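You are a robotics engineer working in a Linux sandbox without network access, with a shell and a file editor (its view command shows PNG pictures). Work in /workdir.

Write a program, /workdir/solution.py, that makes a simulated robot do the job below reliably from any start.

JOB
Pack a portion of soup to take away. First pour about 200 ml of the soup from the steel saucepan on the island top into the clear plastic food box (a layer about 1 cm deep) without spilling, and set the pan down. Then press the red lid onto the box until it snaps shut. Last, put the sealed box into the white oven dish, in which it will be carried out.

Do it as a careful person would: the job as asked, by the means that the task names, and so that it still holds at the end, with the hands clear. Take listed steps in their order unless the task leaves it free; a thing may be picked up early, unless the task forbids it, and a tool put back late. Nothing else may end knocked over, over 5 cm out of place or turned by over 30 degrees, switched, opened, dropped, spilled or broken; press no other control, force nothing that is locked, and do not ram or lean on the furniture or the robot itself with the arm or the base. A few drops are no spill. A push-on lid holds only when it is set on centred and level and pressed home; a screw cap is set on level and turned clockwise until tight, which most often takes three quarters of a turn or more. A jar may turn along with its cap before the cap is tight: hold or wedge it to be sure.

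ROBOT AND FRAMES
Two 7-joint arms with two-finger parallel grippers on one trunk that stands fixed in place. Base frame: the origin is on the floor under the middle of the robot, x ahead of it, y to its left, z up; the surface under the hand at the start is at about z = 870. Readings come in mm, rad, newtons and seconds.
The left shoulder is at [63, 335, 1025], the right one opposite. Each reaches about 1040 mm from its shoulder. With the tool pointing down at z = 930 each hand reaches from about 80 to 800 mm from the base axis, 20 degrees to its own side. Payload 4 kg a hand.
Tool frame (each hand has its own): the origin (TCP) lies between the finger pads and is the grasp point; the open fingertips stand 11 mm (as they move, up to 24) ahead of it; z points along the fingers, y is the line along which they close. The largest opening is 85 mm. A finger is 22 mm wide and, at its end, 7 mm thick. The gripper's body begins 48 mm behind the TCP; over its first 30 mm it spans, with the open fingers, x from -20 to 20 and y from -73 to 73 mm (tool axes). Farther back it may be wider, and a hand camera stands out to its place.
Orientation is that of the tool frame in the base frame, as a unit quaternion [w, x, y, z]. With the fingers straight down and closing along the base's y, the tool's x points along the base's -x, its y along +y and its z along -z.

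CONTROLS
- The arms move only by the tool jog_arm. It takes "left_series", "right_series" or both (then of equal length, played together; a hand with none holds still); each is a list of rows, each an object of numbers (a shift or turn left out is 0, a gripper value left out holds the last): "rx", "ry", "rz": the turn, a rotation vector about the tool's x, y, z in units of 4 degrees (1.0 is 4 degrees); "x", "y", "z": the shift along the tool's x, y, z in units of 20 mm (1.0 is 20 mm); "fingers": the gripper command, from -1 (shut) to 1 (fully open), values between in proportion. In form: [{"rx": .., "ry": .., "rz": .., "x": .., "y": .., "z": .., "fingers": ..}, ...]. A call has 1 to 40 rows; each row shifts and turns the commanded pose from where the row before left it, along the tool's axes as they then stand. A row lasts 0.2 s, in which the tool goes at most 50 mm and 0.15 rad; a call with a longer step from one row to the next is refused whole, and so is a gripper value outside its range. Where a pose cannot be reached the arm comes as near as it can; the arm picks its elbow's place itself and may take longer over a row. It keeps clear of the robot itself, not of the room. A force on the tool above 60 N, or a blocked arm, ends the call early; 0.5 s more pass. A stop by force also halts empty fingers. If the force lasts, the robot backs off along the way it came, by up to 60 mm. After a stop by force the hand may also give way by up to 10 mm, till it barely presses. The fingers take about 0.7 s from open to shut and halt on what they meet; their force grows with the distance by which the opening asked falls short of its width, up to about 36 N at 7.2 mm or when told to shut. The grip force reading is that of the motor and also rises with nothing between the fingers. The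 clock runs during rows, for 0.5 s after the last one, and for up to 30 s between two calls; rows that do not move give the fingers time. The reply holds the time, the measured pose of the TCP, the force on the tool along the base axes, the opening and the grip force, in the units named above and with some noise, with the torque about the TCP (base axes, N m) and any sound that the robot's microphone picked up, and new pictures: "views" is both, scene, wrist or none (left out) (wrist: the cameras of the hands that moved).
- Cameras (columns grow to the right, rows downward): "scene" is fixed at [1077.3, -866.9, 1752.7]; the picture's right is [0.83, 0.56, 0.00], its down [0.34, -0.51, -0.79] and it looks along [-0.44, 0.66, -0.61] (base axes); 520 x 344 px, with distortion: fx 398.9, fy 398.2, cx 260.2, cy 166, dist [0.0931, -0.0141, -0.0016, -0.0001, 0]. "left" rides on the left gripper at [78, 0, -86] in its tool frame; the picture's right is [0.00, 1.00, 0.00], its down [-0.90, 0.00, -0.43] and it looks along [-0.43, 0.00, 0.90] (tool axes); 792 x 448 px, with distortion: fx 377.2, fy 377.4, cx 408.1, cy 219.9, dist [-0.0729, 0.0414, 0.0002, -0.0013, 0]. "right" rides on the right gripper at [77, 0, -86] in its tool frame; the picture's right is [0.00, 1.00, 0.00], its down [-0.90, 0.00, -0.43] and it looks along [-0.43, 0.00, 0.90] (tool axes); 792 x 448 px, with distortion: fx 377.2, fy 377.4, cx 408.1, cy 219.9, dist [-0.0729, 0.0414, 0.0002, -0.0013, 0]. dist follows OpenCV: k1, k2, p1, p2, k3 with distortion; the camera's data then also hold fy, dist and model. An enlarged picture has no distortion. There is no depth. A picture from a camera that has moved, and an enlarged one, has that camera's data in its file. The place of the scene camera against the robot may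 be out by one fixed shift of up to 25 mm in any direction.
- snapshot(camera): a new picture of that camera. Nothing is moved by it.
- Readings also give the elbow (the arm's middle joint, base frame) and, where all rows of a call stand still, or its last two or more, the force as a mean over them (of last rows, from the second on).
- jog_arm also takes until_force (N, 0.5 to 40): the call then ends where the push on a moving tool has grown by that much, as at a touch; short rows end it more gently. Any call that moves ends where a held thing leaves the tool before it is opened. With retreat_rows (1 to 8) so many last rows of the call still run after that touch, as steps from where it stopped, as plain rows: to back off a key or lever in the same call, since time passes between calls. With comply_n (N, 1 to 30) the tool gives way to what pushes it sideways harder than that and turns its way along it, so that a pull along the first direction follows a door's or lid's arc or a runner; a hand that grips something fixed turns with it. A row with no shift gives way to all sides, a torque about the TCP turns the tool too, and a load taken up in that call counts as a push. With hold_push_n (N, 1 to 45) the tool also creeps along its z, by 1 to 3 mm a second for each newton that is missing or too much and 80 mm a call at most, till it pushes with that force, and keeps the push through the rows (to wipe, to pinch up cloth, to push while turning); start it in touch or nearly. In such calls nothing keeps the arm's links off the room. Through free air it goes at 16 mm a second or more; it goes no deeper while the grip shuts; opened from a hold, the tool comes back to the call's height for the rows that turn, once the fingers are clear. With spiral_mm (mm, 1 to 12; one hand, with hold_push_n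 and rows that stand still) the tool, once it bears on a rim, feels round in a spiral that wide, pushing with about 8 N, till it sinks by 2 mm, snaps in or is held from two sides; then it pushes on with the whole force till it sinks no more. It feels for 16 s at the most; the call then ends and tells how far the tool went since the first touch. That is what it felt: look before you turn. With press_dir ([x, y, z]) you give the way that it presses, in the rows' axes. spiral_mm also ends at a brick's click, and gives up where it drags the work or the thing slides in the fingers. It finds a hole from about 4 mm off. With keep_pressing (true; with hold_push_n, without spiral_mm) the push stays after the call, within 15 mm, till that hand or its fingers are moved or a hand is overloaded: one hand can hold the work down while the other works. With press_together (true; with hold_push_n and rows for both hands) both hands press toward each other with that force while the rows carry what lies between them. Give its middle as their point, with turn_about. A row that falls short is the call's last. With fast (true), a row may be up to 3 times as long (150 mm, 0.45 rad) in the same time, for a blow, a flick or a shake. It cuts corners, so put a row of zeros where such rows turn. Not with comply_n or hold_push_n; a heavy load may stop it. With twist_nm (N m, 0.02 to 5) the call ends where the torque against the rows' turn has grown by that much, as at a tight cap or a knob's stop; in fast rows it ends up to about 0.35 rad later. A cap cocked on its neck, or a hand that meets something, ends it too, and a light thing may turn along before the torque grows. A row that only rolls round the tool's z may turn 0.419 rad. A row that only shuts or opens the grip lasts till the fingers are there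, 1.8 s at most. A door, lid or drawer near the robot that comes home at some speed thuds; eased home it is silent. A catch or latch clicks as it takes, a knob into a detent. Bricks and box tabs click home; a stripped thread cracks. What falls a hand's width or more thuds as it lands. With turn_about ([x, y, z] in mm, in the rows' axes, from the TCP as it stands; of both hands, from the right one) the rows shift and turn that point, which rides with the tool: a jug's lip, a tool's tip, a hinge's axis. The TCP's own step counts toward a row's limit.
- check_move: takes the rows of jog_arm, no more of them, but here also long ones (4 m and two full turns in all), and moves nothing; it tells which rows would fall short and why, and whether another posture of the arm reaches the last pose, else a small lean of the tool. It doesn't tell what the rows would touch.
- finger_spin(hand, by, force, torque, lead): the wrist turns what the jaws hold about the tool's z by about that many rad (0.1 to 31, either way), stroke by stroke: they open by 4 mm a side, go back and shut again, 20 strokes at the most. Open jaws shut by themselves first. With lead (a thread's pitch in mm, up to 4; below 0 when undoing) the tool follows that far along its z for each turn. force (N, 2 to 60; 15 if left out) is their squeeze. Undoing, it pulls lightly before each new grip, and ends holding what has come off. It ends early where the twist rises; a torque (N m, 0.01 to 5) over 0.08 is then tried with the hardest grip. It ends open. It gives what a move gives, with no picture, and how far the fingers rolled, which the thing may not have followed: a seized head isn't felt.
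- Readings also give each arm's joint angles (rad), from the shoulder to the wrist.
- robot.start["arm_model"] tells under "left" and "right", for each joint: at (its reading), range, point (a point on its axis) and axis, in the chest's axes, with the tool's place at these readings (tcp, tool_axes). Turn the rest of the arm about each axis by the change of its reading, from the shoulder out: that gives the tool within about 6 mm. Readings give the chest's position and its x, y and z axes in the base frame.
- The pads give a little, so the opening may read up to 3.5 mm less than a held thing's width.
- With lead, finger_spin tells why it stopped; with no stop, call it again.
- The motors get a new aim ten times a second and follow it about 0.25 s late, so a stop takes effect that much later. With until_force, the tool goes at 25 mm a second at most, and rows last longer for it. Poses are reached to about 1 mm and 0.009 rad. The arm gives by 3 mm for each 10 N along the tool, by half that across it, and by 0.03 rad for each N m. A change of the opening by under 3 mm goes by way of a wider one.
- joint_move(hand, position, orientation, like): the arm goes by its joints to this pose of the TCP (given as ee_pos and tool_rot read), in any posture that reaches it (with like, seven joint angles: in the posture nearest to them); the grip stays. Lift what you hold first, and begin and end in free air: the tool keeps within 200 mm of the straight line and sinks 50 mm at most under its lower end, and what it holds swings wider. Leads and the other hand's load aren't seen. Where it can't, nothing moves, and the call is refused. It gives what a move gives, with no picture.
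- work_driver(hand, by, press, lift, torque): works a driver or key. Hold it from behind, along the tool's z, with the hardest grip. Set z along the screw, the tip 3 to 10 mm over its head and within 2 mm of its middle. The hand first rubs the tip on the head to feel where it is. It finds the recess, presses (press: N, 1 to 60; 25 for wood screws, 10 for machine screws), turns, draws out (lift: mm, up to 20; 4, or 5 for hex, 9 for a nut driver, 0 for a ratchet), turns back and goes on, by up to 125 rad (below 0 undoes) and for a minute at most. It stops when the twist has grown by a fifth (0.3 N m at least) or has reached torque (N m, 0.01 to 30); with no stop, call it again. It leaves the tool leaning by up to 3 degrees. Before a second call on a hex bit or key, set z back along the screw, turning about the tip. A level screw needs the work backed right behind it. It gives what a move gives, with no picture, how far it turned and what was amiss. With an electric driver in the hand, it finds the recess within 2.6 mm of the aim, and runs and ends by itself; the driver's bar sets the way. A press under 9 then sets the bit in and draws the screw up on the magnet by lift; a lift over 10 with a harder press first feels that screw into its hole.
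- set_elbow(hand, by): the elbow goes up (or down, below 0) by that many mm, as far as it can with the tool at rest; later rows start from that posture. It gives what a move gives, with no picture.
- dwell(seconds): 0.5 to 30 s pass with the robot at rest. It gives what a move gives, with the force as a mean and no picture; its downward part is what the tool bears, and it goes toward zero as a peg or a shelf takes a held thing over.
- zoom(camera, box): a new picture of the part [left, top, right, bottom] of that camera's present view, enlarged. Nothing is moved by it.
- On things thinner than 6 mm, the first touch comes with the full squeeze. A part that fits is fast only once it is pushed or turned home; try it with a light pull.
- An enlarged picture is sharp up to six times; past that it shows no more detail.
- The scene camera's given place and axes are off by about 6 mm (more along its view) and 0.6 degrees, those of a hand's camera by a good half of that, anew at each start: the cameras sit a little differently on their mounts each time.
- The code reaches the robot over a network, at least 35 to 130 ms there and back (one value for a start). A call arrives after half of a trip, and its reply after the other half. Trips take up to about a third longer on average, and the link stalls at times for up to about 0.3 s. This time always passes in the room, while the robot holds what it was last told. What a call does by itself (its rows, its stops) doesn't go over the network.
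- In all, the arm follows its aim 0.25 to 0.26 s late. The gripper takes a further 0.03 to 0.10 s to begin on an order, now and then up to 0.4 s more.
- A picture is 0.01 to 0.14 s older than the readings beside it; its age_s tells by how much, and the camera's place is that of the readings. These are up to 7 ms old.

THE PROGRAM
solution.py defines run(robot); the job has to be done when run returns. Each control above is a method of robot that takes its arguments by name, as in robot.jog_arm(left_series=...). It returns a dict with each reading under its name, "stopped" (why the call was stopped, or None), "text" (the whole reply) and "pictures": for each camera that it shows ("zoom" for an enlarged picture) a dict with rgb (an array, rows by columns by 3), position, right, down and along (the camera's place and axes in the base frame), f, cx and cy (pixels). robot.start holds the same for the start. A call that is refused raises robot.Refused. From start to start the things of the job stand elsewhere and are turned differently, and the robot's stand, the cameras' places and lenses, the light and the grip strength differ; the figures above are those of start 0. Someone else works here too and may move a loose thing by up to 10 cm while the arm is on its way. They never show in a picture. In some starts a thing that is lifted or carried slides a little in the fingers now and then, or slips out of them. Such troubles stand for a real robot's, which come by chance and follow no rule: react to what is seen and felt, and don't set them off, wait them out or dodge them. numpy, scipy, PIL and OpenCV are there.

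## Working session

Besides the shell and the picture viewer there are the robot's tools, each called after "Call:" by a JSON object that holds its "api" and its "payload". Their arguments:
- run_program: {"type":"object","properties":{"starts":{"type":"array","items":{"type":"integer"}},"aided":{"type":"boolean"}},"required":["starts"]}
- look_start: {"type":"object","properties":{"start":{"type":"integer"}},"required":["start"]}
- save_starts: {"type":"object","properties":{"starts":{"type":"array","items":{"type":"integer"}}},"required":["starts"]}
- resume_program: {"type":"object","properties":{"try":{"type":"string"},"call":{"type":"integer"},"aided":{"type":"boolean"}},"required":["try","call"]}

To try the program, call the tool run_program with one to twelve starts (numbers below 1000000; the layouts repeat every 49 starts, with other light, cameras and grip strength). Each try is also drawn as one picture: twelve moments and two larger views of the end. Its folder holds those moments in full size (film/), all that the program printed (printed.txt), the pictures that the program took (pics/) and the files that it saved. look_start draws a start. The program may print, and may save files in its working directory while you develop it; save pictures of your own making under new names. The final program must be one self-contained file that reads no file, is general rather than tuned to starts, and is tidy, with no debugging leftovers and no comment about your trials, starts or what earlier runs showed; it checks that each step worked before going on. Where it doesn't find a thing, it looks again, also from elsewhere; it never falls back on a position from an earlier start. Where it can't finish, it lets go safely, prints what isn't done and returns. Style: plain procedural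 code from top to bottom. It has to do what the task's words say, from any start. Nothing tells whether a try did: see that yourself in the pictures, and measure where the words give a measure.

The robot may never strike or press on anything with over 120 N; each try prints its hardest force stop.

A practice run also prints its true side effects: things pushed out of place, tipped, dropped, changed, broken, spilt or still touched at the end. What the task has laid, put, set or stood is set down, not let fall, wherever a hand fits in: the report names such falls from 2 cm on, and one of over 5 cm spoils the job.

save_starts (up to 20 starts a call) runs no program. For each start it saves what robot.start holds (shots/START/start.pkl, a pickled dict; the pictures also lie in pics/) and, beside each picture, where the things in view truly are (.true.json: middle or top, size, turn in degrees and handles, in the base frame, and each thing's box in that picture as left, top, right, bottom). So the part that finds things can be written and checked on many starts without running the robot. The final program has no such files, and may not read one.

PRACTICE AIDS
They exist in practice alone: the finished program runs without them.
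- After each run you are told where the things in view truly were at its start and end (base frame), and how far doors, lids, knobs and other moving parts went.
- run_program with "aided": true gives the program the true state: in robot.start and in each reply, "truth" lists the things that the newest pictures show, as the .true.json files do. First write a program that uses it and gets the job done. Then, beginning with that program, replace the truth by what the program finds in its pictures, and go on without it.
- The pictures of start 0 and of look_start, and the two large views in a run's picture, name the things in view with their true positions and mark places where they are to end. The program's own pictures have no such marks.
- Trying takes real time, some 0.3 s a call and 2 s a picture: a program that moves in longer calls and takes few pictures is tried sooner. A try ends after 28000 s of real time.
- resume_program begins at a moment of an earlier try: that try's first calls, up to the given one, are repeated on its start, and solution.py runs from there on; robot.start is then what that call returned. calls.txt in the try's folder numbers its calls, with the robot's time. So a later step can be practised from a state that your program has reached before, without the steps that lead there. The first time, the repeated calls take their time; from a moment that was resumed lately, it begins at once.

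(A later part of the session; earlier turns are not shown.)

```bash
cd /workdir; cat src/see.py
```

```text
# ---------------------------------------------------------------- the things

def trace(corners, step=6.0):
    """Evenly spaced points along a line, each with the level normal to its right."""
    corners = np.array(corners, float)
    run = np.concatenate([[0], np.cumsum(norm(np.diff(corners, axis=0), axis=1))])
    marks = np.arange(1, run[-1] - 1, step)
    points, ahead = (np.column_stack([np.interp(marks + more, run, axis) for axis in corners.T]) for more in (0, 0.5))
    normals = np.cross(ahead - points, UP)
    return np.stack([points, normals / norm(normals, axis=1, keepdims=True)], axis=1)


def ring(length, width, radius, height):
    """The trace of a level rectangle with round corners."""
    angles = np.radians(np.arange(0.5, 361))
    spokes = np.column_stack([np.cos(angles), np.sin(angles)])
    corners = np.sign(spokes) * [length / 2 - radius, width / 2 - radius] + radius * spokes
    return trace(np.column_stack([corners, np.full(len(corners), height)]))


PAN_RADIUS, PAN_HEIGHT = 89.0, 97.0
BOX_SIZE = (177.0, 157.0, 61.0)
LID_SIZE = (185.0, 165.0)
LID_PANEL = 13.2                          # the lid's flat top, inside its ridge
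LID_SEAT = 52.0                           # the lid's underside over the box's, once it is on
DISH_FLOOR = 5.0
RIM = {"pan": ring(174, 174, 87, 96), "box": ring(170, 150, 23, 61),
       "lid": ring(*LID_SIZE, 28, 10), "dish": ring(292, 216, 31, 60)}
EDGES = {"pan": np.vstack([trace([[-185 + 65 * side, 10 * side, 84], [-185 - 65 * side, 10 * side, 84]], 4)
                           for side in (1, -1)]),
         "box": ring(154, 134, 17, 2),
         "lid": np.zeros((0, 2, 3)),
         "dish": np.vstack([trace(np.array([[150, -64, 58], [175, -44, 58], [175, 44, 58], [150, 64, 58]]) * [side, side, 1])
                            for side in (1, -1)])}
OUTLINE = {name: np.vstack([RIM[name], EDGES[name]])[:, 0] for name in RIM}
LEAST_MATCH = {"pan": 1.05, "box": 1.0, "lid": 1.35, "dish": 0.85}
LEAST_FIT = {"pan": 0.22, "box": 0.15, "lid": 0.45}


# ---------------------------------------------------------------- seeing

def camera_pose(picture):
    pose = shift(*picture["position"])
    pose[:3, :3] = np.column_stack([picture["right"], picture["down"], picture["along"]])
    return pose


def lens_of(picture):
    return np.array([[picture["f"], 0, picture["cx"]], [0, picture.get("fy", picture["f"]), picture["cy"]], [0, 0, 1]])


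def straighten(picture):
    """A view: the picture without distortion, and the matrix that projects the base frame into it."""
    image, lens = np.float32(picture["rgb"]), lens_of(picture)
    if picture.get("dist") is not None:
        maps = cv2.initUndistortRectifyMap(lens, np.array(picture["dist"]), None, lens, image.shape[1::-1], cv2.CV_32FC1)
        image = cv2.remap(image, *maps, cv2.INTER_CUBIC, borderMode=cv2.BORDER_REPLICATE)
    return {"image": image.clip(0, 255), "projection": lens @ inv(camera_pose(picture))[:3],
            "eye": np.array(picture["position"]), "focal": picture["f"]}


def look(robot, camera, thing=None):
    """A new view from a camera, enlarged around the thing if that is far from the hand."""
    if thing is not None and distance(tool_pose(camera), thing) > 300:
        first = robot.start["pictures"][camera]
        spot = place(inv(tool_pose(camera) @ MOUNTS[camera]) @ thing, [0, 0, 30])
        corners = (spot + [[-260, -190, 0], [260, 190, 0]]) @ lens_of(first).T / spot[2]
        box = corners[:, :2].clip(0, first["rgb"].shape[1::-1]).astype(int).ravel().tolist()
        return straighten(robot.zoom(camera=camera, box=box)["pictures"]["zoom"])
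    return straighten(robot.snapshot(camera=camera)["pictures"][camera])


def sample(view, image, poses, points):
    """The image's values at the points of a thing, for each of its poses; NaN where they lie outside the image."""
    matrices = view["projection"] @ poses
    projected = points @ matrices[:, :, :3].transpose(0, 2, 1) + matrices[:, None, :, 3]
    depth = np.maximum(projected[..., 2], 1e-3)
    columns, rows = (np.float32(projected[..., k] / depth).clip(-9, 9999) for k in (0, 1))
    return cv2.remap(image, columns, rows, cv2.INTER_LINEAR, borderValue=(np.nan,) * 4)


def layers(view, pose):
    """The logarithms of red, green and blue, and the redness, smoothed over about 1 mm at the pose's distance."""
    image = cv2.GaussianBlur(view["image"], (0, 0), max(0.6, view["focal"] / norm(pose[:3, 3] - view["eye"])))
    red, green = image[..., 0], image[..., 1]
    return np.dstack([np.log(image + 8), (red - green) / (red + green + 10)])


def lid_silhouette(eye):
    """The lid's outline as seen from a point: the foot of the skirt in front, the round shoulder behind."""
    points, normals = RIM["lid"].swapaxes(0, 1)
    out, up = ((eye - points) * normals).sum(1, keepdims=True), (eye - points)[:, 2:]
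    across = (up * normals - out * UP) / np.hypot(out, up)
    points = points * [1, 1, 0] + (out < 0) * (11 * UP + 6 * (across - normals))
    beside_tabs = (across[:, 2] > -0.1) | (np.abs(points[:, 1]) > 35)
    return np.stack([points, across], axis=1)[beside_tabs]


def probe(view, image, poses, lines):
    """The image's values on the lines, outside and inside of them, and ahead and behind along them."""
    normals, tangents = lines[:, 1], np.cross(UP, lines[:, 1])
    points = np.vstack([lines[:, 0] + 2.5 * way for way in (0, normals, -normals, tangents, -tangents)])
    return sample(view, image, poses, points).reshape(len(poses), 5, len(lines), -1).swapaxes(0, 1)


def evidence(view, image, name, poses):
    """For each pose and each point of a thing's lines, how well the image bears it out (at most 1).

    The lid ends where the red ends. The other things show a bright rim, and edges that aren't those of a black finger.
    """
    if name == "lid":
        _, outer, inner, _, _ = probe(view, image, poses, lid_silhouette(place(inv(poses.mean(0)), view["eye"])))
        return np.tanh((inner - outer)[..., 3] / 0.25)
    on, outer, inner, _, _ = probe(view, image, poses, RIM[name])
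    ridge = sum(np.tanh((on - side)[..., 1:3].mean(-1) / 0.1) for side in (outer, inner))
    _, outer, inner, ahead, behind = probe(view, image, poses, EDGES[name])
    edge = np.tanh((norm((outer - inner)[..., :3], axis=-1) - norm((ahead - behind)[..., :3], axis=-1)) / 0.25)
    return np.hstack([ridge, edge * np.clip(2 + 3 * (inner - outer)[..., 0], 0, 1)]) / 2


def fit(view, name, pose, spread, pivot=np.eye(4)):
    """The pose near the given one that the view bears out best, and how well it does.

    spread tells how far it may be off along and about the thing's axes, taken at the pivot.
    """
    image, free = layers(view, pose), np.diag(spread)[np.array(spread) > 0]

    def varied(values):
        changes, steps = np.tile(np.eye(4), (len(values), 1, 1)), values @ free
        changes[:, :3, 3], changes[:, :3, :3] = steps[:, :3], Rotation.from_rotvec(steps[:, 3:], degrees=True).as_matrix()
        return pose @ pivot @ changes @ inv(pivot)

    def cost(values):
        return 0.002 * (values ** 2).sum(0) - np.nan_to_num(evidence(view, image, name, varied(values.T))).mean(1)

    first = np.random.default_rng(0).normal(size=(600, len(free))).clip(-4, 4)
    best = differential_evolution(cost, [(-4, 4)] * len(free), init=first[np.argsort(cost(first.T))[:60]], seed=0,
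                                  maxiter=40, tol=0.002, polish=False, updating="deferred", vectorized=True)
    found = varied(best.x[None])
    support = evidence(view, image, name, found)[0]
    return found[0], np.nansum(support) / max(np.isfinite(support).sum(), 0.5 * len(support))


def well_coloured(view, image, name, pose):
    """Whether it is red inside the rim, as with the pan and the lid, or not, as with the box and the dish."""
    scale = 0.75 if name == "pan" else 0.9
    redness = sample(view, image, pose[None], RIM[name][:, 0] * [scale, scale, 1])[..., 3]
    return ((redness > 0.2).sum() > 0.5 * np.isfinite(redness).sum()) == (name in ("pan", "lid"))


def candidates(view, name, centre, span):
    """Level poses around a pose and at its height, with how well their rims follow the view's edges, the best first."""
    cell, lines = max(3.0, span / 160), RIM[name]
    steps = np.arange(-span, span, cell)
    plane = shift(*centre[:3, 3])
    image = layers(view, plane)
    top = sample(view, image, np.array([plane @ shift(y=y) for y in steps]), np.outer(steps, [1, 0, 0]) + lines[0, 0] * UP)
    top, noise = (top[..., 3:], 0.03) if name == "lid" else (top[..., :3], 0.02)
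    slope = np.nan_to_num(np.gradient(top, axis=1) + 1j * np.gradient(top, axis=0))
    real, imaginary, power = (cv2.GaussianBlur(np.float32(part.sum(2)), (0, 0), 1.2)
                              for part in ((slope ** 2).real, (slope ** 2).imag, np.abs(slope) ** 2))
    reach = int(norm(lines[:, 0, :2], axis=1).max() / cell) + 2
    yaws, scores = [0] if name == "pan" else range(0, 180, 5), []
    for yaw in yaws:
        points, normals = ((lines[:, k, 0] + 1j * lines[:, k, 1]) * np.exp(1j * np.radians(yaw)) for k in (0, 1))
        kernel = np.zeros((2 * reach + 1,) * 2, complex)
        np.add.at(kernel, tuple(np.rint(part / cell + reach).astype(int) for part in (points.imag, points.real)), normals ** 2)
        scores.append(sum(cv2.filter2D(part / (power + noise ** 2), -1, np.float32(weights), borderType=cv2.BORDER_CONSTANT)
                          for part, weights in ((real, kernel.real), (imaginary, kernel.imag))) / len(lines))
    best, turned = np.max(scores, axis=0), np.argmax(scores, axis=0)
    peaks = sorted(np.argwhere((best == cv2.dilate(best, np.ones((5, 5)))) & (best > 0.3)), key=lambda at: -best[tuple(at)])
    found = [(plane @ shift(steps[c], steps[r]) @ turn(z=yaws[turned[r, c]]), best[r, c]) for r, c in peaks[:40]]
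    return [(pose, score) for pose, score in found if well_coloured(view, image, name, pose)]


def heights_of(name):
    return (6.0, LID_SEAT + 2) if name == "lid" else (0.0,)


def glimpse(view, name, centre, span):
    """A few places, well apart, where the view may show a thing."""
    places = []
    for pose, _ in candidates(view, name, standing(*centre, 0, heights_of(name)[0]), span):
        if pose[0, 3] > 0 and all(distance(pose, other) > 120 for other in places):
            places.append(pose)
    return places[:5]


def with_handle(view, pan):
    """The pan turned so that its handle lies where the view shows it."""
    poses = fit(view, "pan", pan, [4, 4, 0, 0, 0, 0])[0] @ np.array([turn(z=yaw) for yaw in np.arange(0, 360, 1.5)])
    return poses[np.nansum(evidence(view, layers(view, pan), "pan", poses), axis=1).argmax()]


def pick_out(view, name, near):
    """The pose of a thing that a view from above shows somewhere around a place, or None."""
    best, top = None, LEAST_MATCH[name]
    for height in heights_of(name):
        for pose, score in candidates(view, name, standing(*near[:2, 3], 0, height), 330)[:3]:
            pose = with_handle(view, pose) if name == "pan" else pose
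            pose, quality = fit(view, name, pose, [4, 4, 8, 3, 3, 3] if name == "lid" else [4, 4, 0, 0, 0, 3])
            DBG(f"    cand {name} s {score:.2f} q {quality:.2f} {pose[:3, 3]}")
            if score + quality > top:
                best, top = pose, score + quality
    return best


def measure(robot, camera, name, guess):
    """The pose of a thing that is expected at the guess but may have been moved, or None if it isn't seen."""
    view, starts = look(robot, camera, guess), [guess]
    for pose, _ in candidates(view, name, guess, 250)[:2]:
        twist = 0 if name == "pan" else wrap(yaw_of(pose) - yaw_of(guess), 180)
        if 10 < distance(pose, guess) < 130:
            starts.append(shift(*(pose - guess)[:3, 3]) @ guess @ turn(z=twist))
    spread = [5, 5, 3, 1.5, 1.5, 3] if name == "lid" else [5, 5, 0, 0, 0, 3]
    pose, quality = max((fit(view, name, start, spread) for start in starts), key=lambda found: found[1])
    DBG(f"    measured {name} q {quality:.2f}")
    return pose if quality > LEAST_FIT[name] else None


def in_hand(robot, camera, hand, name, hold, spread, pivot=np.eye(4)):
    """How a thing lies in a hand, by a new view of it; as before where that doesn't show it."""
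    guess = tool_pose(hand) @ hold
    pose, quality = fit(look(robot, camera, guess), name, guess, spread, pivot)
    DBG(f"    held {name} q {quality:.2f}")
    return inv(tool_pose(hand)) @ pose if quality > LEAST_FIT[name] else hold
```

```bash
cd /workdir; head -c 29000 src/job.py
```

```text
# ---------------------------------------------------------------- looking about

def by_nearness(pose):
    return sorted(HANDS, key=lambda hand: norm(shoulder(hand) - pose[:3, 3]))


def hand_points(poses):
    """Points along the hand, from the fingers to the wrist, at each of the tool poses."""
    return np.vstack([place(pose, [[0, 0, z] for z in (0, -100, -200, -300)]) for pose in poses])


def take_view(robot, hand, thing, azimuths, stations, busy=()):
    """Aims a hand's camera at a thing, keeping away from the tool poses that the other hand will be busy in.

    Azimuths and stations (elevation and distance) are listed from best to worst.
    """
    poses, costs = [], []
    for i, azimuth in enumerate(azimuths):
        for j, (elevation, reach) in enumerate(stations):
            for roll in (-90, 90):
                camera = standing(*thing[:2, 3], azimuth, 50) @ turn(y=90 - elevation) @ shift(z=reach)
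                pose = camera @ turn(x=180) @ turn(z=roll) @ turn(x=-6) @ inv(MOUNTS[hand])
                gap = cdist(hand_points([pose]), hand_points(busy)).min() if len(busy) else np.inf
                poses.append([pose])
                costs.append(0.04 * i + 0.15 * j + max(0, 260 - gap) / 50)
    scores, postures = rate_paths(hand, poses)
    set_fingers(robot, hand, 85)
    for k in np.argsort(np.array(costs) - scores)[:20]:
        if scores[k] > 0 and swing(robot, hand, poses[k][0], postures[k]):
            DBG(f"  view {hand} az {azimuths[k // (2 * len(stations))] - azimuths[0]:.0f} station {stations[k // 2 % len(stations)]} cost {costs[k]:.2f}")
            return True
    return False


def view_from_above(robot, thing, reach=400):
    """A view down on the thing from the hand that can best get there, or None."""
    for hand in by_nearness(thing):
        park(robot, OTHER[hand])
        azimuths = bearing(shoulder(hand) - thing[:3, 3]) + np.array([0, 30, -30, 60, -60, 90, -90])
        if take_view(robot, hand, thing, azimuths, [(80, reach), (65, reach), (50, reach)]):
            return look(robot, hand)
    return None


def watch(robot, hand, thing, azimuth, busy):
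    """Sets a hand to look at a thing from the side while the other hand works on it. True if it got there."""
    azimuths = azimuth + np.array([0, 25, -25, 50, -50, 75, -75, 100, -100, 125, -125])
    return take_view(robot, hand, thing, azimuths, [(45, 460), (55, 460), (40, 620), (30, 750)], busy)


def likely_places(robot, name):
    """Where the thing was last seen, then what the scene camera shows, then what the hands see from high up."""
    if name in SEEN:
        yield SEEN[name]
    for hand in HANDS:
        park(robot, hand)
    yield from glimpse(look(robot, "scene"), name, (550, 100), 900)
    for angle, radius in ((0, 550), (-45, 600), (45, 550), (0, 850), (35, 900), (-35, 900), (70, 800), (-70, 700)):
        spot = turn(z=angle) @ standing(radius, 0, 0)
        view = view_from_above(robot, spot, 580)
        if view is not None:
            yield from glimpse(view, name, spot[:2, 3], 500)[:2]


def find(robot, name):
    """The pose of a thing, measured from close above."""
    for guess in likely_places(robot, name):
        for _ in range(3):
            view = view_from_above(robot, guess)
            seen = None if view is None else pick_out(view, name, guess)
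            if seen is None:
                break
            if norm((seen - guess)[:2, 3]) < 70:
                SEEN[name] = seen
                FOOTING.append(seen[:2, 3])
                return seen
            guess = seen
    raise RuntimeError(f"the {name} was not found")


def hover(robot, hand, pose, joints, width):
    """Takes a hand to the first pose of its work, with the other one out of the way. True if it got there."""
    park(robot, OTHER[hand])
    set_fingers(robot, hand, width)
    return swing(robot, hand, pose, joints)


def close_in(robot, hand, name, pose, grasp, heights):
    """Brings the hand down over its grasp on a thing, looking at each height. None if the thing has gone."""
    for height in heights:
        if not move(robot, hand, [shift(z=height) @ pose @ grasp]):
            return None
        seen = measure(robot, hand, name, pose)
        if seen is None or not alike(seen, pose, 25, 12):
            return None
        pose = seen
    return pose


def pinch(robot, hand, grasp):
    """Lowers the fingers to a grasp and shuts them. False if they came down on something too early."""
    if move(robot, hand, [shift(z=30) @ grasp], step=20):
        touch_down(robot, hand, 40, 1.5)
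        DBG(f"pinch at {tool_pose(hand)[2, 3] - grasp[2, 3]:.1f}")
        if tool_pose(hand)[2, 3] < grasp[2, 3] + 10:
            return set_fingers(robot, hand, 0) < 32
    return False


def slide(robot, name, pose, goal, grasps):
    """Pinches a thing from above and slides it over the table to the goal."""
    paths = [[shift(z=130) @ pose @ grasp] + [way @ grasp for way in [pose, *glide(pose, goal, 6)]] for grasp in grasps]
    found = best_path(HANDS, paths, np.zeros(len(paths)))
    if found is None:
        raise RuntimeError(f"the {name} cannot be moved to where it is needed")
    hand, grasp = found[0], grasps[found[1]]
    DBG(f"slide {name} {hand} grasp {found[1]}")
    if not hover(robot, hand, paths[found[1]][0], found[2], 40):
        return
    seen = close_in(robot, hand, name, pose, grasp, (130,))
    if seen is not None and pinch(robot, hand, seen @ grasp):
        held = inv(seen) @ tool_pose(hand)
        route = glide(seen, seen @ inv(pose) @ goal, 24)
        move(robot, hand, [way @ held for way in route], step=8, angle=4)
        DBG(f"slid w {opening(hand)} F {NOW[hand + '_contact_force']} {NOW['stopped']}")
        SEEN[name] = tool_pose(hand) @ inv(held)
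    set_fingers(robot, hand, 40)
    rise(robot, hand, 200)


def gap_to(name, points):
    """How far each point is from the outline of a thing."""
    return cdist(points, place(SEEN[name], OUTLINE[name])).min(1)


def can_slide(pose, goal, others):
    """Whether the box stays clear of the other things, and between places where things have stood on the table."""
    swept = np.vstack([place(way, OUTLINE["lid"]) for way in glide(pose, goal, 8)[2:]])
    swept[:, 2] = TABLE + 55
    hull = cv2.convexHull(np.float32(FOOTING))
    return (cv2.pointPolygonTest(hull, goal[:2, 3].tolist(), True) > -20
            and all(gap_to(name, swept).min() > (45 if name != "dish" else 12) for name in others))


def nearby(pose, lengths):
    return [shift(*turn(z=angle)[:3, 0] * length) @ pose for length in lengths for angle in range(0, 360, 30)]


# ---------------------------------------------------------------- pouring

PORTION = 2.06                            # the weight of 200 ml of soup
CARRY_TILT, WEIGH_TILT, POUR_TILT = 12.0, 24.0, 33.0
CARRY_CLEARANCE, POUR_CLEARANCE = 105.0, 80.0


def pan_grasp():
    """The hand slants down over the handle, so that the back of the hand bears on the handle's tail."""
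    return shift(-118, 0, 64.4) @ turn(y=-39) @ turn(z=180) @ DOWN


def tipped(spot, heading, tilt, clearance):
    """The pan tipped forward, with its lip over a spot and its lowest edge that high over the table."""
    height = clearance + PAN_HEIGHT * np.cos(np.radians(tilt))
    return standing(*spot, heading, height) @ turn(y=tilt) @ shift(-PAN_RADIUS, 0, -PAN_HEIGHT)


def raised(pan, tilt, clearance):
    return tipped(place(pan, [PAN_RADIUS, 0, PAN_HEIGHT])[:2], yaw_of(pan), tilt, clearance)


def over_box(box, heading, tilt):
    """The lip is past the box's middle, so that drips from the pan's wall fall into the box too."""
    clearance = np.interp(tilt, [WEIGH_TILT, POUR_TILT], [CARRY_CLEARANCE, POUR_CLEARANCE])
    return tipped(place(standing(*box[:2, 3], heading), [25, 0, 0])[:2], heading, tilt, clearance)


def way_to_box(pan, box, heading, steps):
    start = raised(pan, CARRY_TILT, CARRY_CLEARANCE)
    return [start, *glide(start, over_box(box, heading, CARRY_TILT), steps), over_box(box, heading, WEIGH_TILT)]


def pour_path(pan, box, heading):
    """The tool's poses from over the pan to its steepest tilt over the box."""
    poses = [shift(z=130) @ pan, pan, *way_to_box(pan, box, heading, 4), over_box(box, heading, 35), over_box(box, heading, 51)]
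    return [pose @ pan_grasp() for pose in poses]


def plan_pour(pan, box, twists):
    """The hand, how far the pan must first be turned, the heading to pour in and the first posture, or None."""
    options, paths, costs = [], [], []
    for twist in twists:
        for swerve in np.arange(-140, 141, 20):
            heading = yaw_of(pan) + twist + swerve
            options.append((twist, heading))
            paths.append(pour_path(pan @ turn(z=twist), box, heading))
            sideways = abs(wrap(heading - bearing(box[:3, 3] - pan[:3, 3])))
            costs.append(abs(twist) / 500 + abs(swerve) / 700 + sideways / 500)
    for hand in by_nearness(pan):
        found = best_path([hand], paths, costs, 0.08 if len(twists) == 1 else 0.15)
        if found is not None:
            return hand, *options[found[1]], found[2]
    return None


def arrange_for_pouring(robot, pan, box):
    """Turns the pan's handle toward the arm, or where that isn't enough, draws the box nearer."""
    twists = np.arange(-160, 161, 20)
    plan = plan_pour(pan, box, twists)
    if plan is not None:
        DBG(f"twist pan by {plan[1]}")
        grasps = [turn(z=angle) @ shift(PAN_RADIUS - 2, 0, PAN_HEIGHT + 8) @ turn(z=side) @ DOWN
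                  for angle in range(-120, 121, 30) for side in (-90, 90)]
        return slide(robot, "pan", pan, pan @ turn(z=plan[1]), grasps)
    find(robot, "lid"), find(robot, "dish")
    grasps = [turn(z=side) @ shift(0, BOX_SIZE[side % 180 == 0] / 2 - 4, BOX_SIZE[2] + 8) @ turn(z=flip) @ DOWN
              for side in (0, 90, 180, 270) for flip in (0, 180)]
    arm = shift(*shoulder(by_nearness(pan)[0]))
    for goal in nearby(box, (70, 120, 170, 220)):
        if distance(goal, arm) < distance(box, arm) - 50 and can_slide(box, goal, ("pan", "lid", "dish")):
            if plan_pour(pan, goal, twists) is not None:
                DBG(f"draw box {(goal-box)[:2,3]}")
                return slide(robot, "box", box, goal, grasps)
    raise RuntimeError("the pan cannot be brought to the box")


def pan_in_hand(robot, hand, hold):
    """How the pan now lies in the hand: the same hold unless it has slid, None if it has left."""
    if opening(hand) < 8 or NOW[hand + "_contact_force"][2] > -3:
        return None
    seen = in_hand(robot, hand, hand, "pan", hold, [2, 1, 0, 0, 4, 0.5], shift(-220, 0, 88))
    return hold if alike(seen, hold, 10, 2) else seen


def carry_pan(robot, hand, hold, poses, step=15.0):
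    """Carries the pan through the poses and makes up for its sliding. Returns how it then lies in the hand."""
    for _ in range(3):
        move(robot, hand, [pose @ inv(hold) for pose in poses], step=step, angle=2.5, rest=2)
        before, hold, poses = hold, pan_in_hand(robot, hand, hold), poses[-1:]
        if hold is None or hold is before:
            break
    return hold


def lift_pan(robot, hand, pan):
    """Grips the handle and lifts. Returns how the pan lies in the hand, or None."""
    grasp = pan @ pan_grasp()
    move(robot, hand, [shift(z=16) @ grasp], step=20)
    if not touch_down(robot, hand, 32, 2) or tool_pose(hand)[2, 3] > grasp[2, 3] + 9:
        return None
    DBG(f"pan touched at {tool_pose(hand)[2, 3] - grasp[2, 3]:.1f}")
    if not 12 < set_fingers(robot, hand, 0) < 32:
        return None
    hold = in_hand(robot, hand, hand, "pan", inv(tool_pose(hand)) @ pan, [3, 4, 3, 0, 0, 0])
    return carry_pan(robot, hand, hold, [raised(pan, 4, 50)], step=6)


def set_pan_down(robot, hand, hold, home):
    """Brings the pan back to its place and stands it on the table."""
    for poses in (glide(tool_pose(hand) @ hold, raised(home, CARRY_TILT, CARRY_CLEARANCE), 8), [raised(home, 1, 30)]):
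        hold = carry_pan(robot, hand, hold, poses)
        if hold is None:
            return
    touch_down(robot, hand, 70, load(robot, hand, 1) - 1.5)


def held_well(hold):
    return hold is not None and norm(rotation_between(hold, inv(pan_grasp()))) < 14


def dose(robot, hand, hold, box, heading, poured):
    """Tips the pan over the box till the portion's weight has left it. Returns the hold and the weight poured."""
    full, tilt = load(robot, hand, 8) + poured, POUR_TILT
    for _ in range(6):
        hold = carry_pan(robot, hand, hold, [over_box(box, heading, WEIGH_TILT)])
        if not held_well(hold) or poured > PORTION - 0.2:
            break
        before = hold
        while hold is before and poured < PORTION - 0.12 and tilt < 62:
            move(robot, hand, [over_box(box, heading, tilt) @ inv(hold)], angle=2.5, rest=6)
            poured = full + NOW.get(hand + "_mean force", NOW[hand + "_contact_force"])[2]
            hold = pan_in_hand(robot, hand, hold)
            DBG(f"   tilt {tilt:.1f} poured {poured:.2f}")
            tilt += np.clip(PORTION - poured - 0.3, 0.2, 1.5)
        if hold is not None:
            hold = carry_pan(robot, hand, hold, glide(tool_pose(hand) @ hold, over_box(box, heading, WEIGH_TILT), 6))
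        if hold is None:
            raise RuntimeError("the pan slipped out of the hand")
        poured, tilt = full - load(robot, hand, 6), tilt - 3
    return hold, poured


def pour_soup(robot):
    poured = 0.0
    for _ in range(10):
        box, pan = find(robot, "box"), find(robot, "pan")
        plan = plan_pour(pan, box, [0])
        if plan is None:
            arrange_for_pouring(robot, pan, box)
            continue
        hand, _, heading, joints = plan
        DBG(f"plan {hand} heading {heading:.0f} pan yaw {yaw_of(pan):.0f} {joints.round(2)}")
        path = pour_path(pan, box, heading)
        if not hover(robot, hand, path[0], joints, 60):
            continue
        if not watch(robot, OTHER[hand], box, heading, path):
            raise RuntimeError("the box cannot be watched while pouring")
        pan = close_in(robot, hand, "pan", pan, pan_grasp(), (130, 50))
        hold = None if pan is None else lift_pan(robot, hand, pan)
        route = None if hold is None else way_to_box(pan, box, heading, 8)
        for _ in range(4):
            if held_well(hold):
                hold = carry_pan(robot, hand, hold, route)
            box = measure(robot, OTHER[hand], "box", box) if held_well(hold) else None
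            if box is None:
                break
            SEEN["box"], route = box, [over_box(box, heading, WEIGH_TILT)]
            if alike(tool_pose(hand) @ hold, route[0], 12, 3):
                hold, poured = dose(robot, hand, hold, box, heading, poured)
                DBG(f"dosed {poured:.2f}")
                break
        if hold is not None:
            set_pan_down(robot, hand, hold, pan)
        set_fingers(robot, hand, 60)
        rise(robot, hand, 220)
        if poured > PORTION - 0.2:
            return
    raise RuntimeError("the portion could not be poured")


# ---------------------------------------------------------------- the lid

STANDBY = shift(0, 50, 120)               # where the lid waits, from its seat, so that the box can be seen


def ridge_grasp(side, flip, lean=0.0):
    """A pinch on the middle of the ridge of one of the lid's long sides. The hand leans along the ridge."""
    cos, sin = np.cos(np.radians(lean)), np.sin(np.radians(lean))
    return (turn(z=side) @ shift(0, LID_SIZE[1] / 2 - 6.3, LID_PANEL) @ turn(z=flip)
            @ shift(22 * sin - 9 * np.sign(lean) * cos, 0, 22 * cos + 9 * abs(sin) + 1.5) @ turn(y=lean) @ DOWN)


def ridge_grasps():
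    return [ridge_grasp(side, flip) for side in (0, 180) for flip in (0, 180)]


def hooked(seat, out, tilt, up=1.0):
    """The lid over its seat with one corner low, on the side away from the hand, and drawn out past the box."""
    corner = shift(82, -72, 8)
    return seat @ shift(out, -out, up) @ corner @ turn(tilt, tilt) @ inv(corner)


def plan_lid(lid, box):
    """The hand, the lid and the box with their y toward the pinch, the grasp and the first posture."""
    options, paths, costs = [], [], []
    for start in (lid, lid @ turn(z=180)):
        for end in (box, box @ turn(z=180)):
            for flip in (0, 180):
                for lean in (0, 20, -20):
                    seat, grasp = end @ shift(z=LID_SEAT), ridge_grasp(0, flip, lean)
                    route = [shift(z=150) @ start, start, *glide(shift(z=100) @ start, seat @ STANDBY, 4), seat]
                    options.append((start, end, grasp))
                    paths.append([pose @ grasp for pose in route])
                    costs.append(abs(lean) / 40 + abs(wrap(yaw_of(seat) - yaw_of(start))) / 900)
    in_the_way = [[max(0, place(inv(end), shoulder(OTHER[hand]))[1]) / 1000 for _, end, _ in options] for hand in HANDS]
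    found = best_path(HANDS, paths, np.add(costs, in_the_way))
    if found is None:
        raise RuntimeError("the lid cannot be brought to the box")
    return found[0], *options[found[1]], found[2]


def seat_lid(robot, hand, hold, box):
    """Hooks a corner of the held lid over the box's rim and lays it flat. Returns its pose if it then lies home.

    The other hand's camera measures both the box and the lid, so that its own errors cancel.
    """
    for attempt in range(4):
        start, seat = tool_pose(hand) @ hold, box @ shift(z=LID_SEAT)
        above = standing(*start[:2, 3], yaw_of(start), LID_SEAT + 50)
        move(robot, hand, [pose @ inv(hold) for pose in [above, *glide(above, seat @ STANDBY, 6)]], step=20, angle=5)
        busy = [tool_pose(hand), seat @ inv(hold)]
        if opening(hand) < 8 or not (attempt or watch(robot, OTHER[hand], box, yaw_of(box) - 90, busy)):
            return None
        box = measure(robot, OTHER[hand], "box", box)
        if box is None:
            return None
        SEEN["box"], seat = box, box @ shift(z=LID_SEAT)
        move(robot, hand, [hooked(seat, 7, 4.5, up) @ inv(hold) for up in (60, 22)], step=15, rest=3)
        if opening(hand) < 8:
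            return None
        hold = in_hand(robot, OTHER[hand], hand, "lid", hold, [5, 5, 0.3, 1.5, 2, 2], shift(0, 76, LID_PANEL))
        route = [hooked(seat, 7, 4.5, 15), hooked(seat, 7, 4.5), *[hooked(seat, -7 - k, 4.5 - 0.75 * k) for k in range(7)]]
        move(robot, hand, [pose @ inv(hold) for pose in route], step=3)
        touch_down(robot, hand, 8, 2.5)
        lid = tool_pose(hand) @ hold
        height = place(lid, [0, 76, 0])[2] - TABLE
        DBG(f"lid height {height:.1f} tcp {tool_pose(hand)[2, 3]:.1f}")
        if opening(hand) > 8 and abs(height - LID_SEAT) < 3.5:
            return standing(*lid[:2, 3], yaw_of(lid), LID_SEAT)
    return None


def press_lid(robot, lid):
    """Presses the middle of the lid with shut fingers till it snaps home."""
    middle = place(lid, [0, 0, LID_PANEL])
    leans = [(lean, toward, spin) for lean in (0, 20, 40, 55) for toward in (-30, 0, 30) for spin in (0, 90, 180, 270)]
    poses = [shift(*middle) @ turn(z=bearing(middle) + toward) @ turn(y=-lean) @ shift(z=24) @ turn(z=spin) @ DOWN
             for lean, toward, spin in leans]
    found = best_path(HANDS, [[shift(z=130) @ pose, pose] for pose in poses], [lean / 50 for lean, _, _ in leans])
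    if found is None:
        raise RuntimeError("the lid is out of reach")
    hand, pose = found[0], poses[found[1]]
    if hover(robot, hand, shift(z=130) @ pose, found[2], 0) and move(robot, hand, [shift(z=25) @ pose]):
        if touch_down(robot, hand, 38, 2):
            DBG(f"press from {tool_pose(hand)[2, 3]:.1f}")
            for _ in range(8):
                move(robot, hand, [shift(z=-2.9) @ tool_pose(hand)])
                if NOW[hand + "_contact_force"][2] > (12 if NOW["sealed"] else 35):
                    break
            DBG(f"pressed to {tool_pose(hand)[2, 3]:.1f} F {NOW[hand + '_contact_force']}")
    rise(robot, hand, 200)


def put_lid_on(robot, lid, box):
    """Takes the lid by its ridge and seats it on the box. Returns its pose there, or None."""
    hand, lid, box, grasp, joints = plan_lid(lid, box)
    DBG(f"lid plan {hand} {joints.round(2)}")
    if not hover(robot, hand, shift(z=150) @ lid @ grasp, joints, 34):
        return None
    lid = close_in(robot, hand, "lid", lid, grasp, (150, 70))
    seated = None
    if lid is not None and pinch(robot, hand, lid @ grasp) and 9 < opening(hand) < 15:
        seated = seat_lid(robot, hand, inv(grasp), box)
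        if seated is None and opening(hand) > 8:
            move(robot, hand, [shift(z=100) @ lid @ grasp, shift(z=10) @ lid @ grasp], step=20, angle=5)
            touch_down(robot, hand, 20, 1.5)
        move(robot, hand, [shift(z=1.5) @ tool_pose(hand)])
    set_fingers(robot, hand, 34)
    rise(robot, hand, 200)
    return seated


def seal_box(robot):
    for _ in range(6):
        lid = find(robot, "lid")
        on_box = lid[2, 3] > TABLE + 35
        if on_box and lid[2, 2] > 0.99:
            press_lid(robot, lid)
        if not NOW["sealed"]:
            seated = put_lid_on(robot, lid, SEEN["box"] if on_box else find(robot, "box"))
            if seated is not None:
                SEEN["lid"] = seated
                press_lid(robot, seated)
        if NOW["sealed"]:
            return
    raise RuntimeError("the lid did not snap shut")


# ---------------------------------------------------------------- into the dish

BOX_CARRY = 112.0                         # the carried box's height over the table


def level(lid):
    """The lid of the sealed box as it lies when the box stands on the table."""
    return standing(*lid[:2, 3], yaw_of(lid), LID_SEAT)


def box_in_hand(robot, hand, hold):
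    return in_hand(robot, hand, hand, "lid", hold, [3, 1, 1.5, 4, 2, 1], shift(0, 76, 10))


def edge_grasp(flip):
    """The hand comes in almost level and clamps the lid's edge between its ridge and the foot of its skirt."""
    return shift(0, LID_SIZE[1] / 2 - 12, 17) @ turn(x=-63) @ DOWN @ shift(0, 10.15, -13.9) @ turn(z=flip)


def sloped(lid):
    """The sealed box tipped away from the hand, about the far edge of its foot."""
    edge = shift(0, -68, -LID_SEAT)
    return lid @ edge @ turn(x=6) @ inv(edge)


def way_to_dish(lid, goal, steps):
    start, end = (standing(*pose[:2, 3], yaw_of(pose), LID_SEAT + BOX_CARRY) for pose in (lid, goal))
    return [start, *glide(start, end, steps)]


def room_to_clamp(lid):
    """Whether the hand can come in at the lid's +y edge without touching the pan or the dish."""
    balls = np.array([[0, 0, -50, 75], [70, 0, -90, 55], [-70, 0, -90, 55], [0, 0, -130, 70], [0, 0, -220, 65]])
    centres = place(lid @ shift(y=20) @ edge_grasp(0), balls[:, :3])
    return all((gap_to(name, centres) > balls[:, 3]).all() for name in ("pan", "dish"))


def plan_packing(starts, dish, least):
    """The hand, the lid's pose to start from and its pose in the dish, the grasp and the first posture, or None."""
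    spots = [turn(z=side) @ shift(along, -2) for side in (0, 180) for along in (0, -30, 30)]
    spots += [turn(z=side) @ shift(0, back) for side in (90, 270) for back in (-30, 0, 25)]
    options, paths, costs = [], [], []
    for start in filter(room_to_clamp, [lid @ turn(z=side) for lid in starts for side in (0, 180)]):
        for number, spot in enumerate(spots):
            goal = dish @ shift(z=DISH_FLOOR + LID_SEAT) @ spot
            route = [start @ shift(0, 30, 140), start @ shift(y=30), start, *way_to_dish(start, goal, 4), sloped(goal)]
            for flip in (0, 180):
                options.append((start, goal, edge_grasp(flip)))
                paths.append([pose @ edge_grasp(flip) for pose in route])
                costs.append(abs(wrap(yaw_of(start) - yaw_of(SEEN["lid"]), 180)) / 400 + 0.15 * (number >= 6)
                             + 0.05 * (number % 3) + abs(wrap(yaw_of(goal) - yaw_of(start))) / 900)
    found = best_path(HANDS, paths, costs, least) if paths else None
    return None if found is None else (found[0], *options[found[1]], found[2])


def arrange_for_packing(robot, lid, dish):
    """Turns and slides the sealed box till a hand can get at one of its long edges."""
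    for spot in [lid, *nearby(lid, (60, 120))]:
        starts = [spot @ turn(z=twist) for twist in range(-75, 91, 15)]
        plan = plan_packing([start for start in starts if can_slide(lid, start, ("pan", "dish"))], dish, 0.2)
        if plan is not None:
            twist = wrap(yaw_of(plan[1]) - yaw_of(lid), 180)
            DBG(f"arrange box {(spot-lid)[:2,3]} twist {twist:.0f}")
            return slide(robot, "lid", lid, spot @ turn(z=twist), ridge_grasps())
    raise RuntimeError("no hand can take the box to the dish")


def lift_box(robot, hand, lid, grasp):
    """Clamps the lid's edge and lifts. Returns how the lid lies in the hand if the box hangs well from it."""
    if not move(robot, hand, [lid @ shift(0, 30, 25) @ grasp, lid @ shift(y=30) @ grasp], step=20, until_force=8.0):
        return None
    move(robot, hand, [lid @ shift(y=-8) @ grasp], step=5, rest=2)
    width = set_fingers(robot, hand, 0)
    DBG(f"clamped {width}")
    if not 15 < width < 28:
        return None
    move(robot, hand, [shift(z=30) @ tool_pose(hand)], step=4)
    weight = load(robot, hand, 2)
    hold = box_in_hand(robot, hand, inv(grasp))
    DBG(f"box weight {weight:.2f} w {opening(hand)} {NOW[hand + '_torque']} sag {rotation_between(inv(grasp), hold)}")
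    if weight > 3.0 and alike(hold, inv(grasp), 25, 9):
        return hold
    move(robot, hand, [lid @ shift(y=-8) @ grasp], step=6)
    return None


def lower_box(robot, hand, hold, goal):
    """Lowers the box till its far edge stands. False if it comes to rest on something higher."""
    move(robot, hand, [shift(z=75) @ sloped(goal) @ inv(hold)], step=10, angle=2)
    touch_down(robot, hand, 90, 1.5)
    height = (tool_pose(hand) @ hold - sloped(goal))[2, 3]
    DBG(f"box touched at {height:.1f} {NOW['stopped']}")
    return height < 22


def release_box(robot, hand):
    """Lets the near edge down on the lower finger, then draws that out level, so as not to pry at the lid."""
    set_fingers(robot, hand, opening(hand) + 7)
    if touch_down(robot, hand, 13, 3):
        DBG("hand on rim")
        move(robot, hand, [shift(z=2.5) @ tool_pose(hand)])
    back = -tool_pose(hand)[:3, 2] * [1, 1, 0]
    move(robot, hand, [shift(*26 * back / norm(back)) @ tool_pose(hand)], step=2)
    DBG(f"released F {NOW[hand + '_contact_force']} {NOW['stopped']}")
    rise(robot, hand, 200)


def carry_box(robot, hand, hold, lid, goal):
    """Takes the held box into the dish, or back to where it stood if it doesn't go in."""
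    for end in (goal, lid):
        route = way_to_dish(tool_pose(hand) @ hold, end, 8)
        arrived = move(robot, hand, [pose @ inv(hold) for pose in route], step=15, angle=3)
        if opening(hand) < 12:
            return rise(robot, hand, 200)
        hold = box_in_hand(robot, hand, hold)
        DBG(f"carried {arrived} {NOW['stopped']} w {opening(hand)}")
        SEEN["lid"] = end
        if (arrived or end is lid) and lower_box(robot, hand, hold, end):
            break
    release_box(robot, hand)


def pack_box(robot):
    for _ in range(10):
        if not NOW["sealed"]:
            seal_box(robot)
        lid, dish = find(robot, "lid"), find(robot, "dish")
        inside = inv(dish) @ lid
        if abs(inside[0, 3]) < 110 and abs(inside[1, 3]) < 75:
            DBG(f"in dish {inside[:3, 3]} {rotation_between(dish, lid)}")
            if inside[2, 3] < DISH_FLOOR + LID_SEAT + 12:
                return
            middle = dish @ shift(z=DISH_FLOOR + LID_SEAT) @ turn(z=90 * round(yaw_of(inside) / 90))
            slide(robot, "lid", lid, middle, ridge_grasps())
            continue
        plan = plan_packing([level(lid)], dish, 0.1)
        if plan is None:
            arrange_for_packing(robot, level(lid), dish)
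            continue
        hand, start, goal, grasp, joints = plan
        DBG(f"pack plan {hand} goal {(inv(dish) @ goal)[:2, 3]} {yaw_of(inv(dish) @ goal):.0f} {joints.round(2)}")
        if not hover(robot, hand, start @ shift(0, 30, 140) @ grasp, joints, 45):
            continue
        start = close_in(robot, hand, "lid", start, shift(y=30) @ grasp, (140, 60))
        if start is None:
            continue
        hold = lift_box(robot, hand, level(start), grasp)
        if hold is None:
            release_box(robot, hand)
        else:
            carry_box(robot, hand, hold, level(start), goal)
    raise RuntimeError("the box could not be put into the dish")


def run(robot):
    note(robot.start)
    for hand in HANDS:
        MOUNTS[hand] = inv(tool_pose(hand)) @ camera_pose(robot.start["pictures"][hand])
    steps = [(pour_soup, "pouring the soup"), (seal_box, "sealing the box"), (pack_box, "putting the box into the dish")]
    for number, (step, _) in enumerate(steps):
```

```bash
cd /workdir; tail -c +29001 src/job.py; echo ------; cat src/aid.py
```

```text
        try:
            step(robot)
        except (RuntimeError, robot.Refused) as trouble:
            print(f"Not done: {', '.join(name for _, name in steps[number:])} ({trouble}).")
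            break
    for hand in HANDS:
        park(robot, hand)
------

import pickle, time
LOG=[]
np.set_printoptions(precision=1, suppress=True, linewidth=200)
def DBG(s):
    print(f"{NOW['time']:.0f}s",s)
TN={'pan':'saucepan','box':'food box','lid':'lid','dish':'oven dish'}
TRUTH={}; TAG=['',None]; FRESH=[]
def true_pose(name,near=None):
    t=TRUTH[TN[name]]; c=np.array(t['centre'])
    if name=='pan':
        v=np.array(t['handles'][0])-c; u=v[:2]/norm(v[:2]); yaw=bearing(-u)
        if t['tilt']<1: yaw=t['yaw']+180; tilt=0
        else: tilt=np.degrees(np.arctan2(v[2],norm(v[:2])))-18.2
        return shift(*c)@turn(z=yaw)@turn(y=tilt)@shift(83,0,-48.5)
    yaw=t['yaw']+180
    if near is not None: yaw=yaw_of(near)+wrap(yaw-yaw_of(near),180)
    if name=='lid':
        tilt=turn(y=-3.7 if abs(wrap(yaw-t['yaw']))>90 else 3.7) if c[2]<890 and t['tilt']>2 else np.eye(4)
        return shift(*c)@turn(z=yaw)@tilt@shift(z=-8.5)
    return standing(c[0],c[1],yaw)
class Spy:
    def __init__(s,r): s.r=r; s.start=r.start; s.Refused=r.Refused
    def __getattr__(s,k):
        f=getattr(s.r,k)
        if k not in('snapshot','zoom'): return f
        def g(**a):
            r=f(**a); FRESH[:]=[t['name'] for t in r.get('truth') or []]
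            for t in r.get('truth') or []: TRUTH[t['name']]=t
            LOG.append(1)
            pickle.dump(dict(tag=TAG[0],camera=a['camera'],pic=r['pictures']['zoom' if k=='zoom' else a['camera']],truth=dict(TRUTH),seen=list(FRESH),guess=TAG[1],now={k:v for k,v in NOW.items() if k not in('pictures','truth','text')}),open(f'log{len(LOG):03d}.pkl','wb'))
            return r
        return g
def ERR(name,p):
    if p is None: return f'#{len(LOG)} NONE'
    if TN[name] not in TRUTH: return f'#{len(LOG)} {p[:3,3]}'
    t=true_pose(name,p); return f"#{len(LOG)} err {(inv(t)@p)[:3,3]} rot {rotation_between(t,p)}"+('' if TN[name] in FRESH else ' (stale)')
def _wrap():
    global find,measure,in_hand,note,run,pick_out
    f0,m0,i0,n0,r0,p0=find,measure,in_hand,note,run,pick_out
    def find(robot,name):
        TAG[:]='pick '+name,None; p=f0(robot,name); DBG(f"found {name} {p[:3,3]} {yaw_of(p):.0f} "+ERR(name,p)); return p
    def measure(robot,camera,name,guess):
        TAG[:]='measure '+name,guess; p=m0(robot,camera,name,guess); DBG(f"  measure {name} "+ERR(name,p)); return p
    def in_hand(robot,camera,hand,name,hold,*a):
        TAG[:]=('hold ' if camera==hand else 'held ')+name,hold if camera==hand else tool_pose(hand)@hold; h=i0(robot,camera,hand,name,hold,*a)
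        DBG(f"   hold {name} change {(inv(hold)@h)[:3,3]} {rotation_between(hold,h)} "+ERR(name,tool_pose(hand)@h)); return h
    def note(reply):
        n0(reply)
        if reply.get('heard'): DBG(f"HEARD {reply['heard']}")
        return reply
    def run(robot):
        t0=time.process_time(); r0(Spy(robot)); print('cpu',time.process_time()-t0)
_wrap()
```

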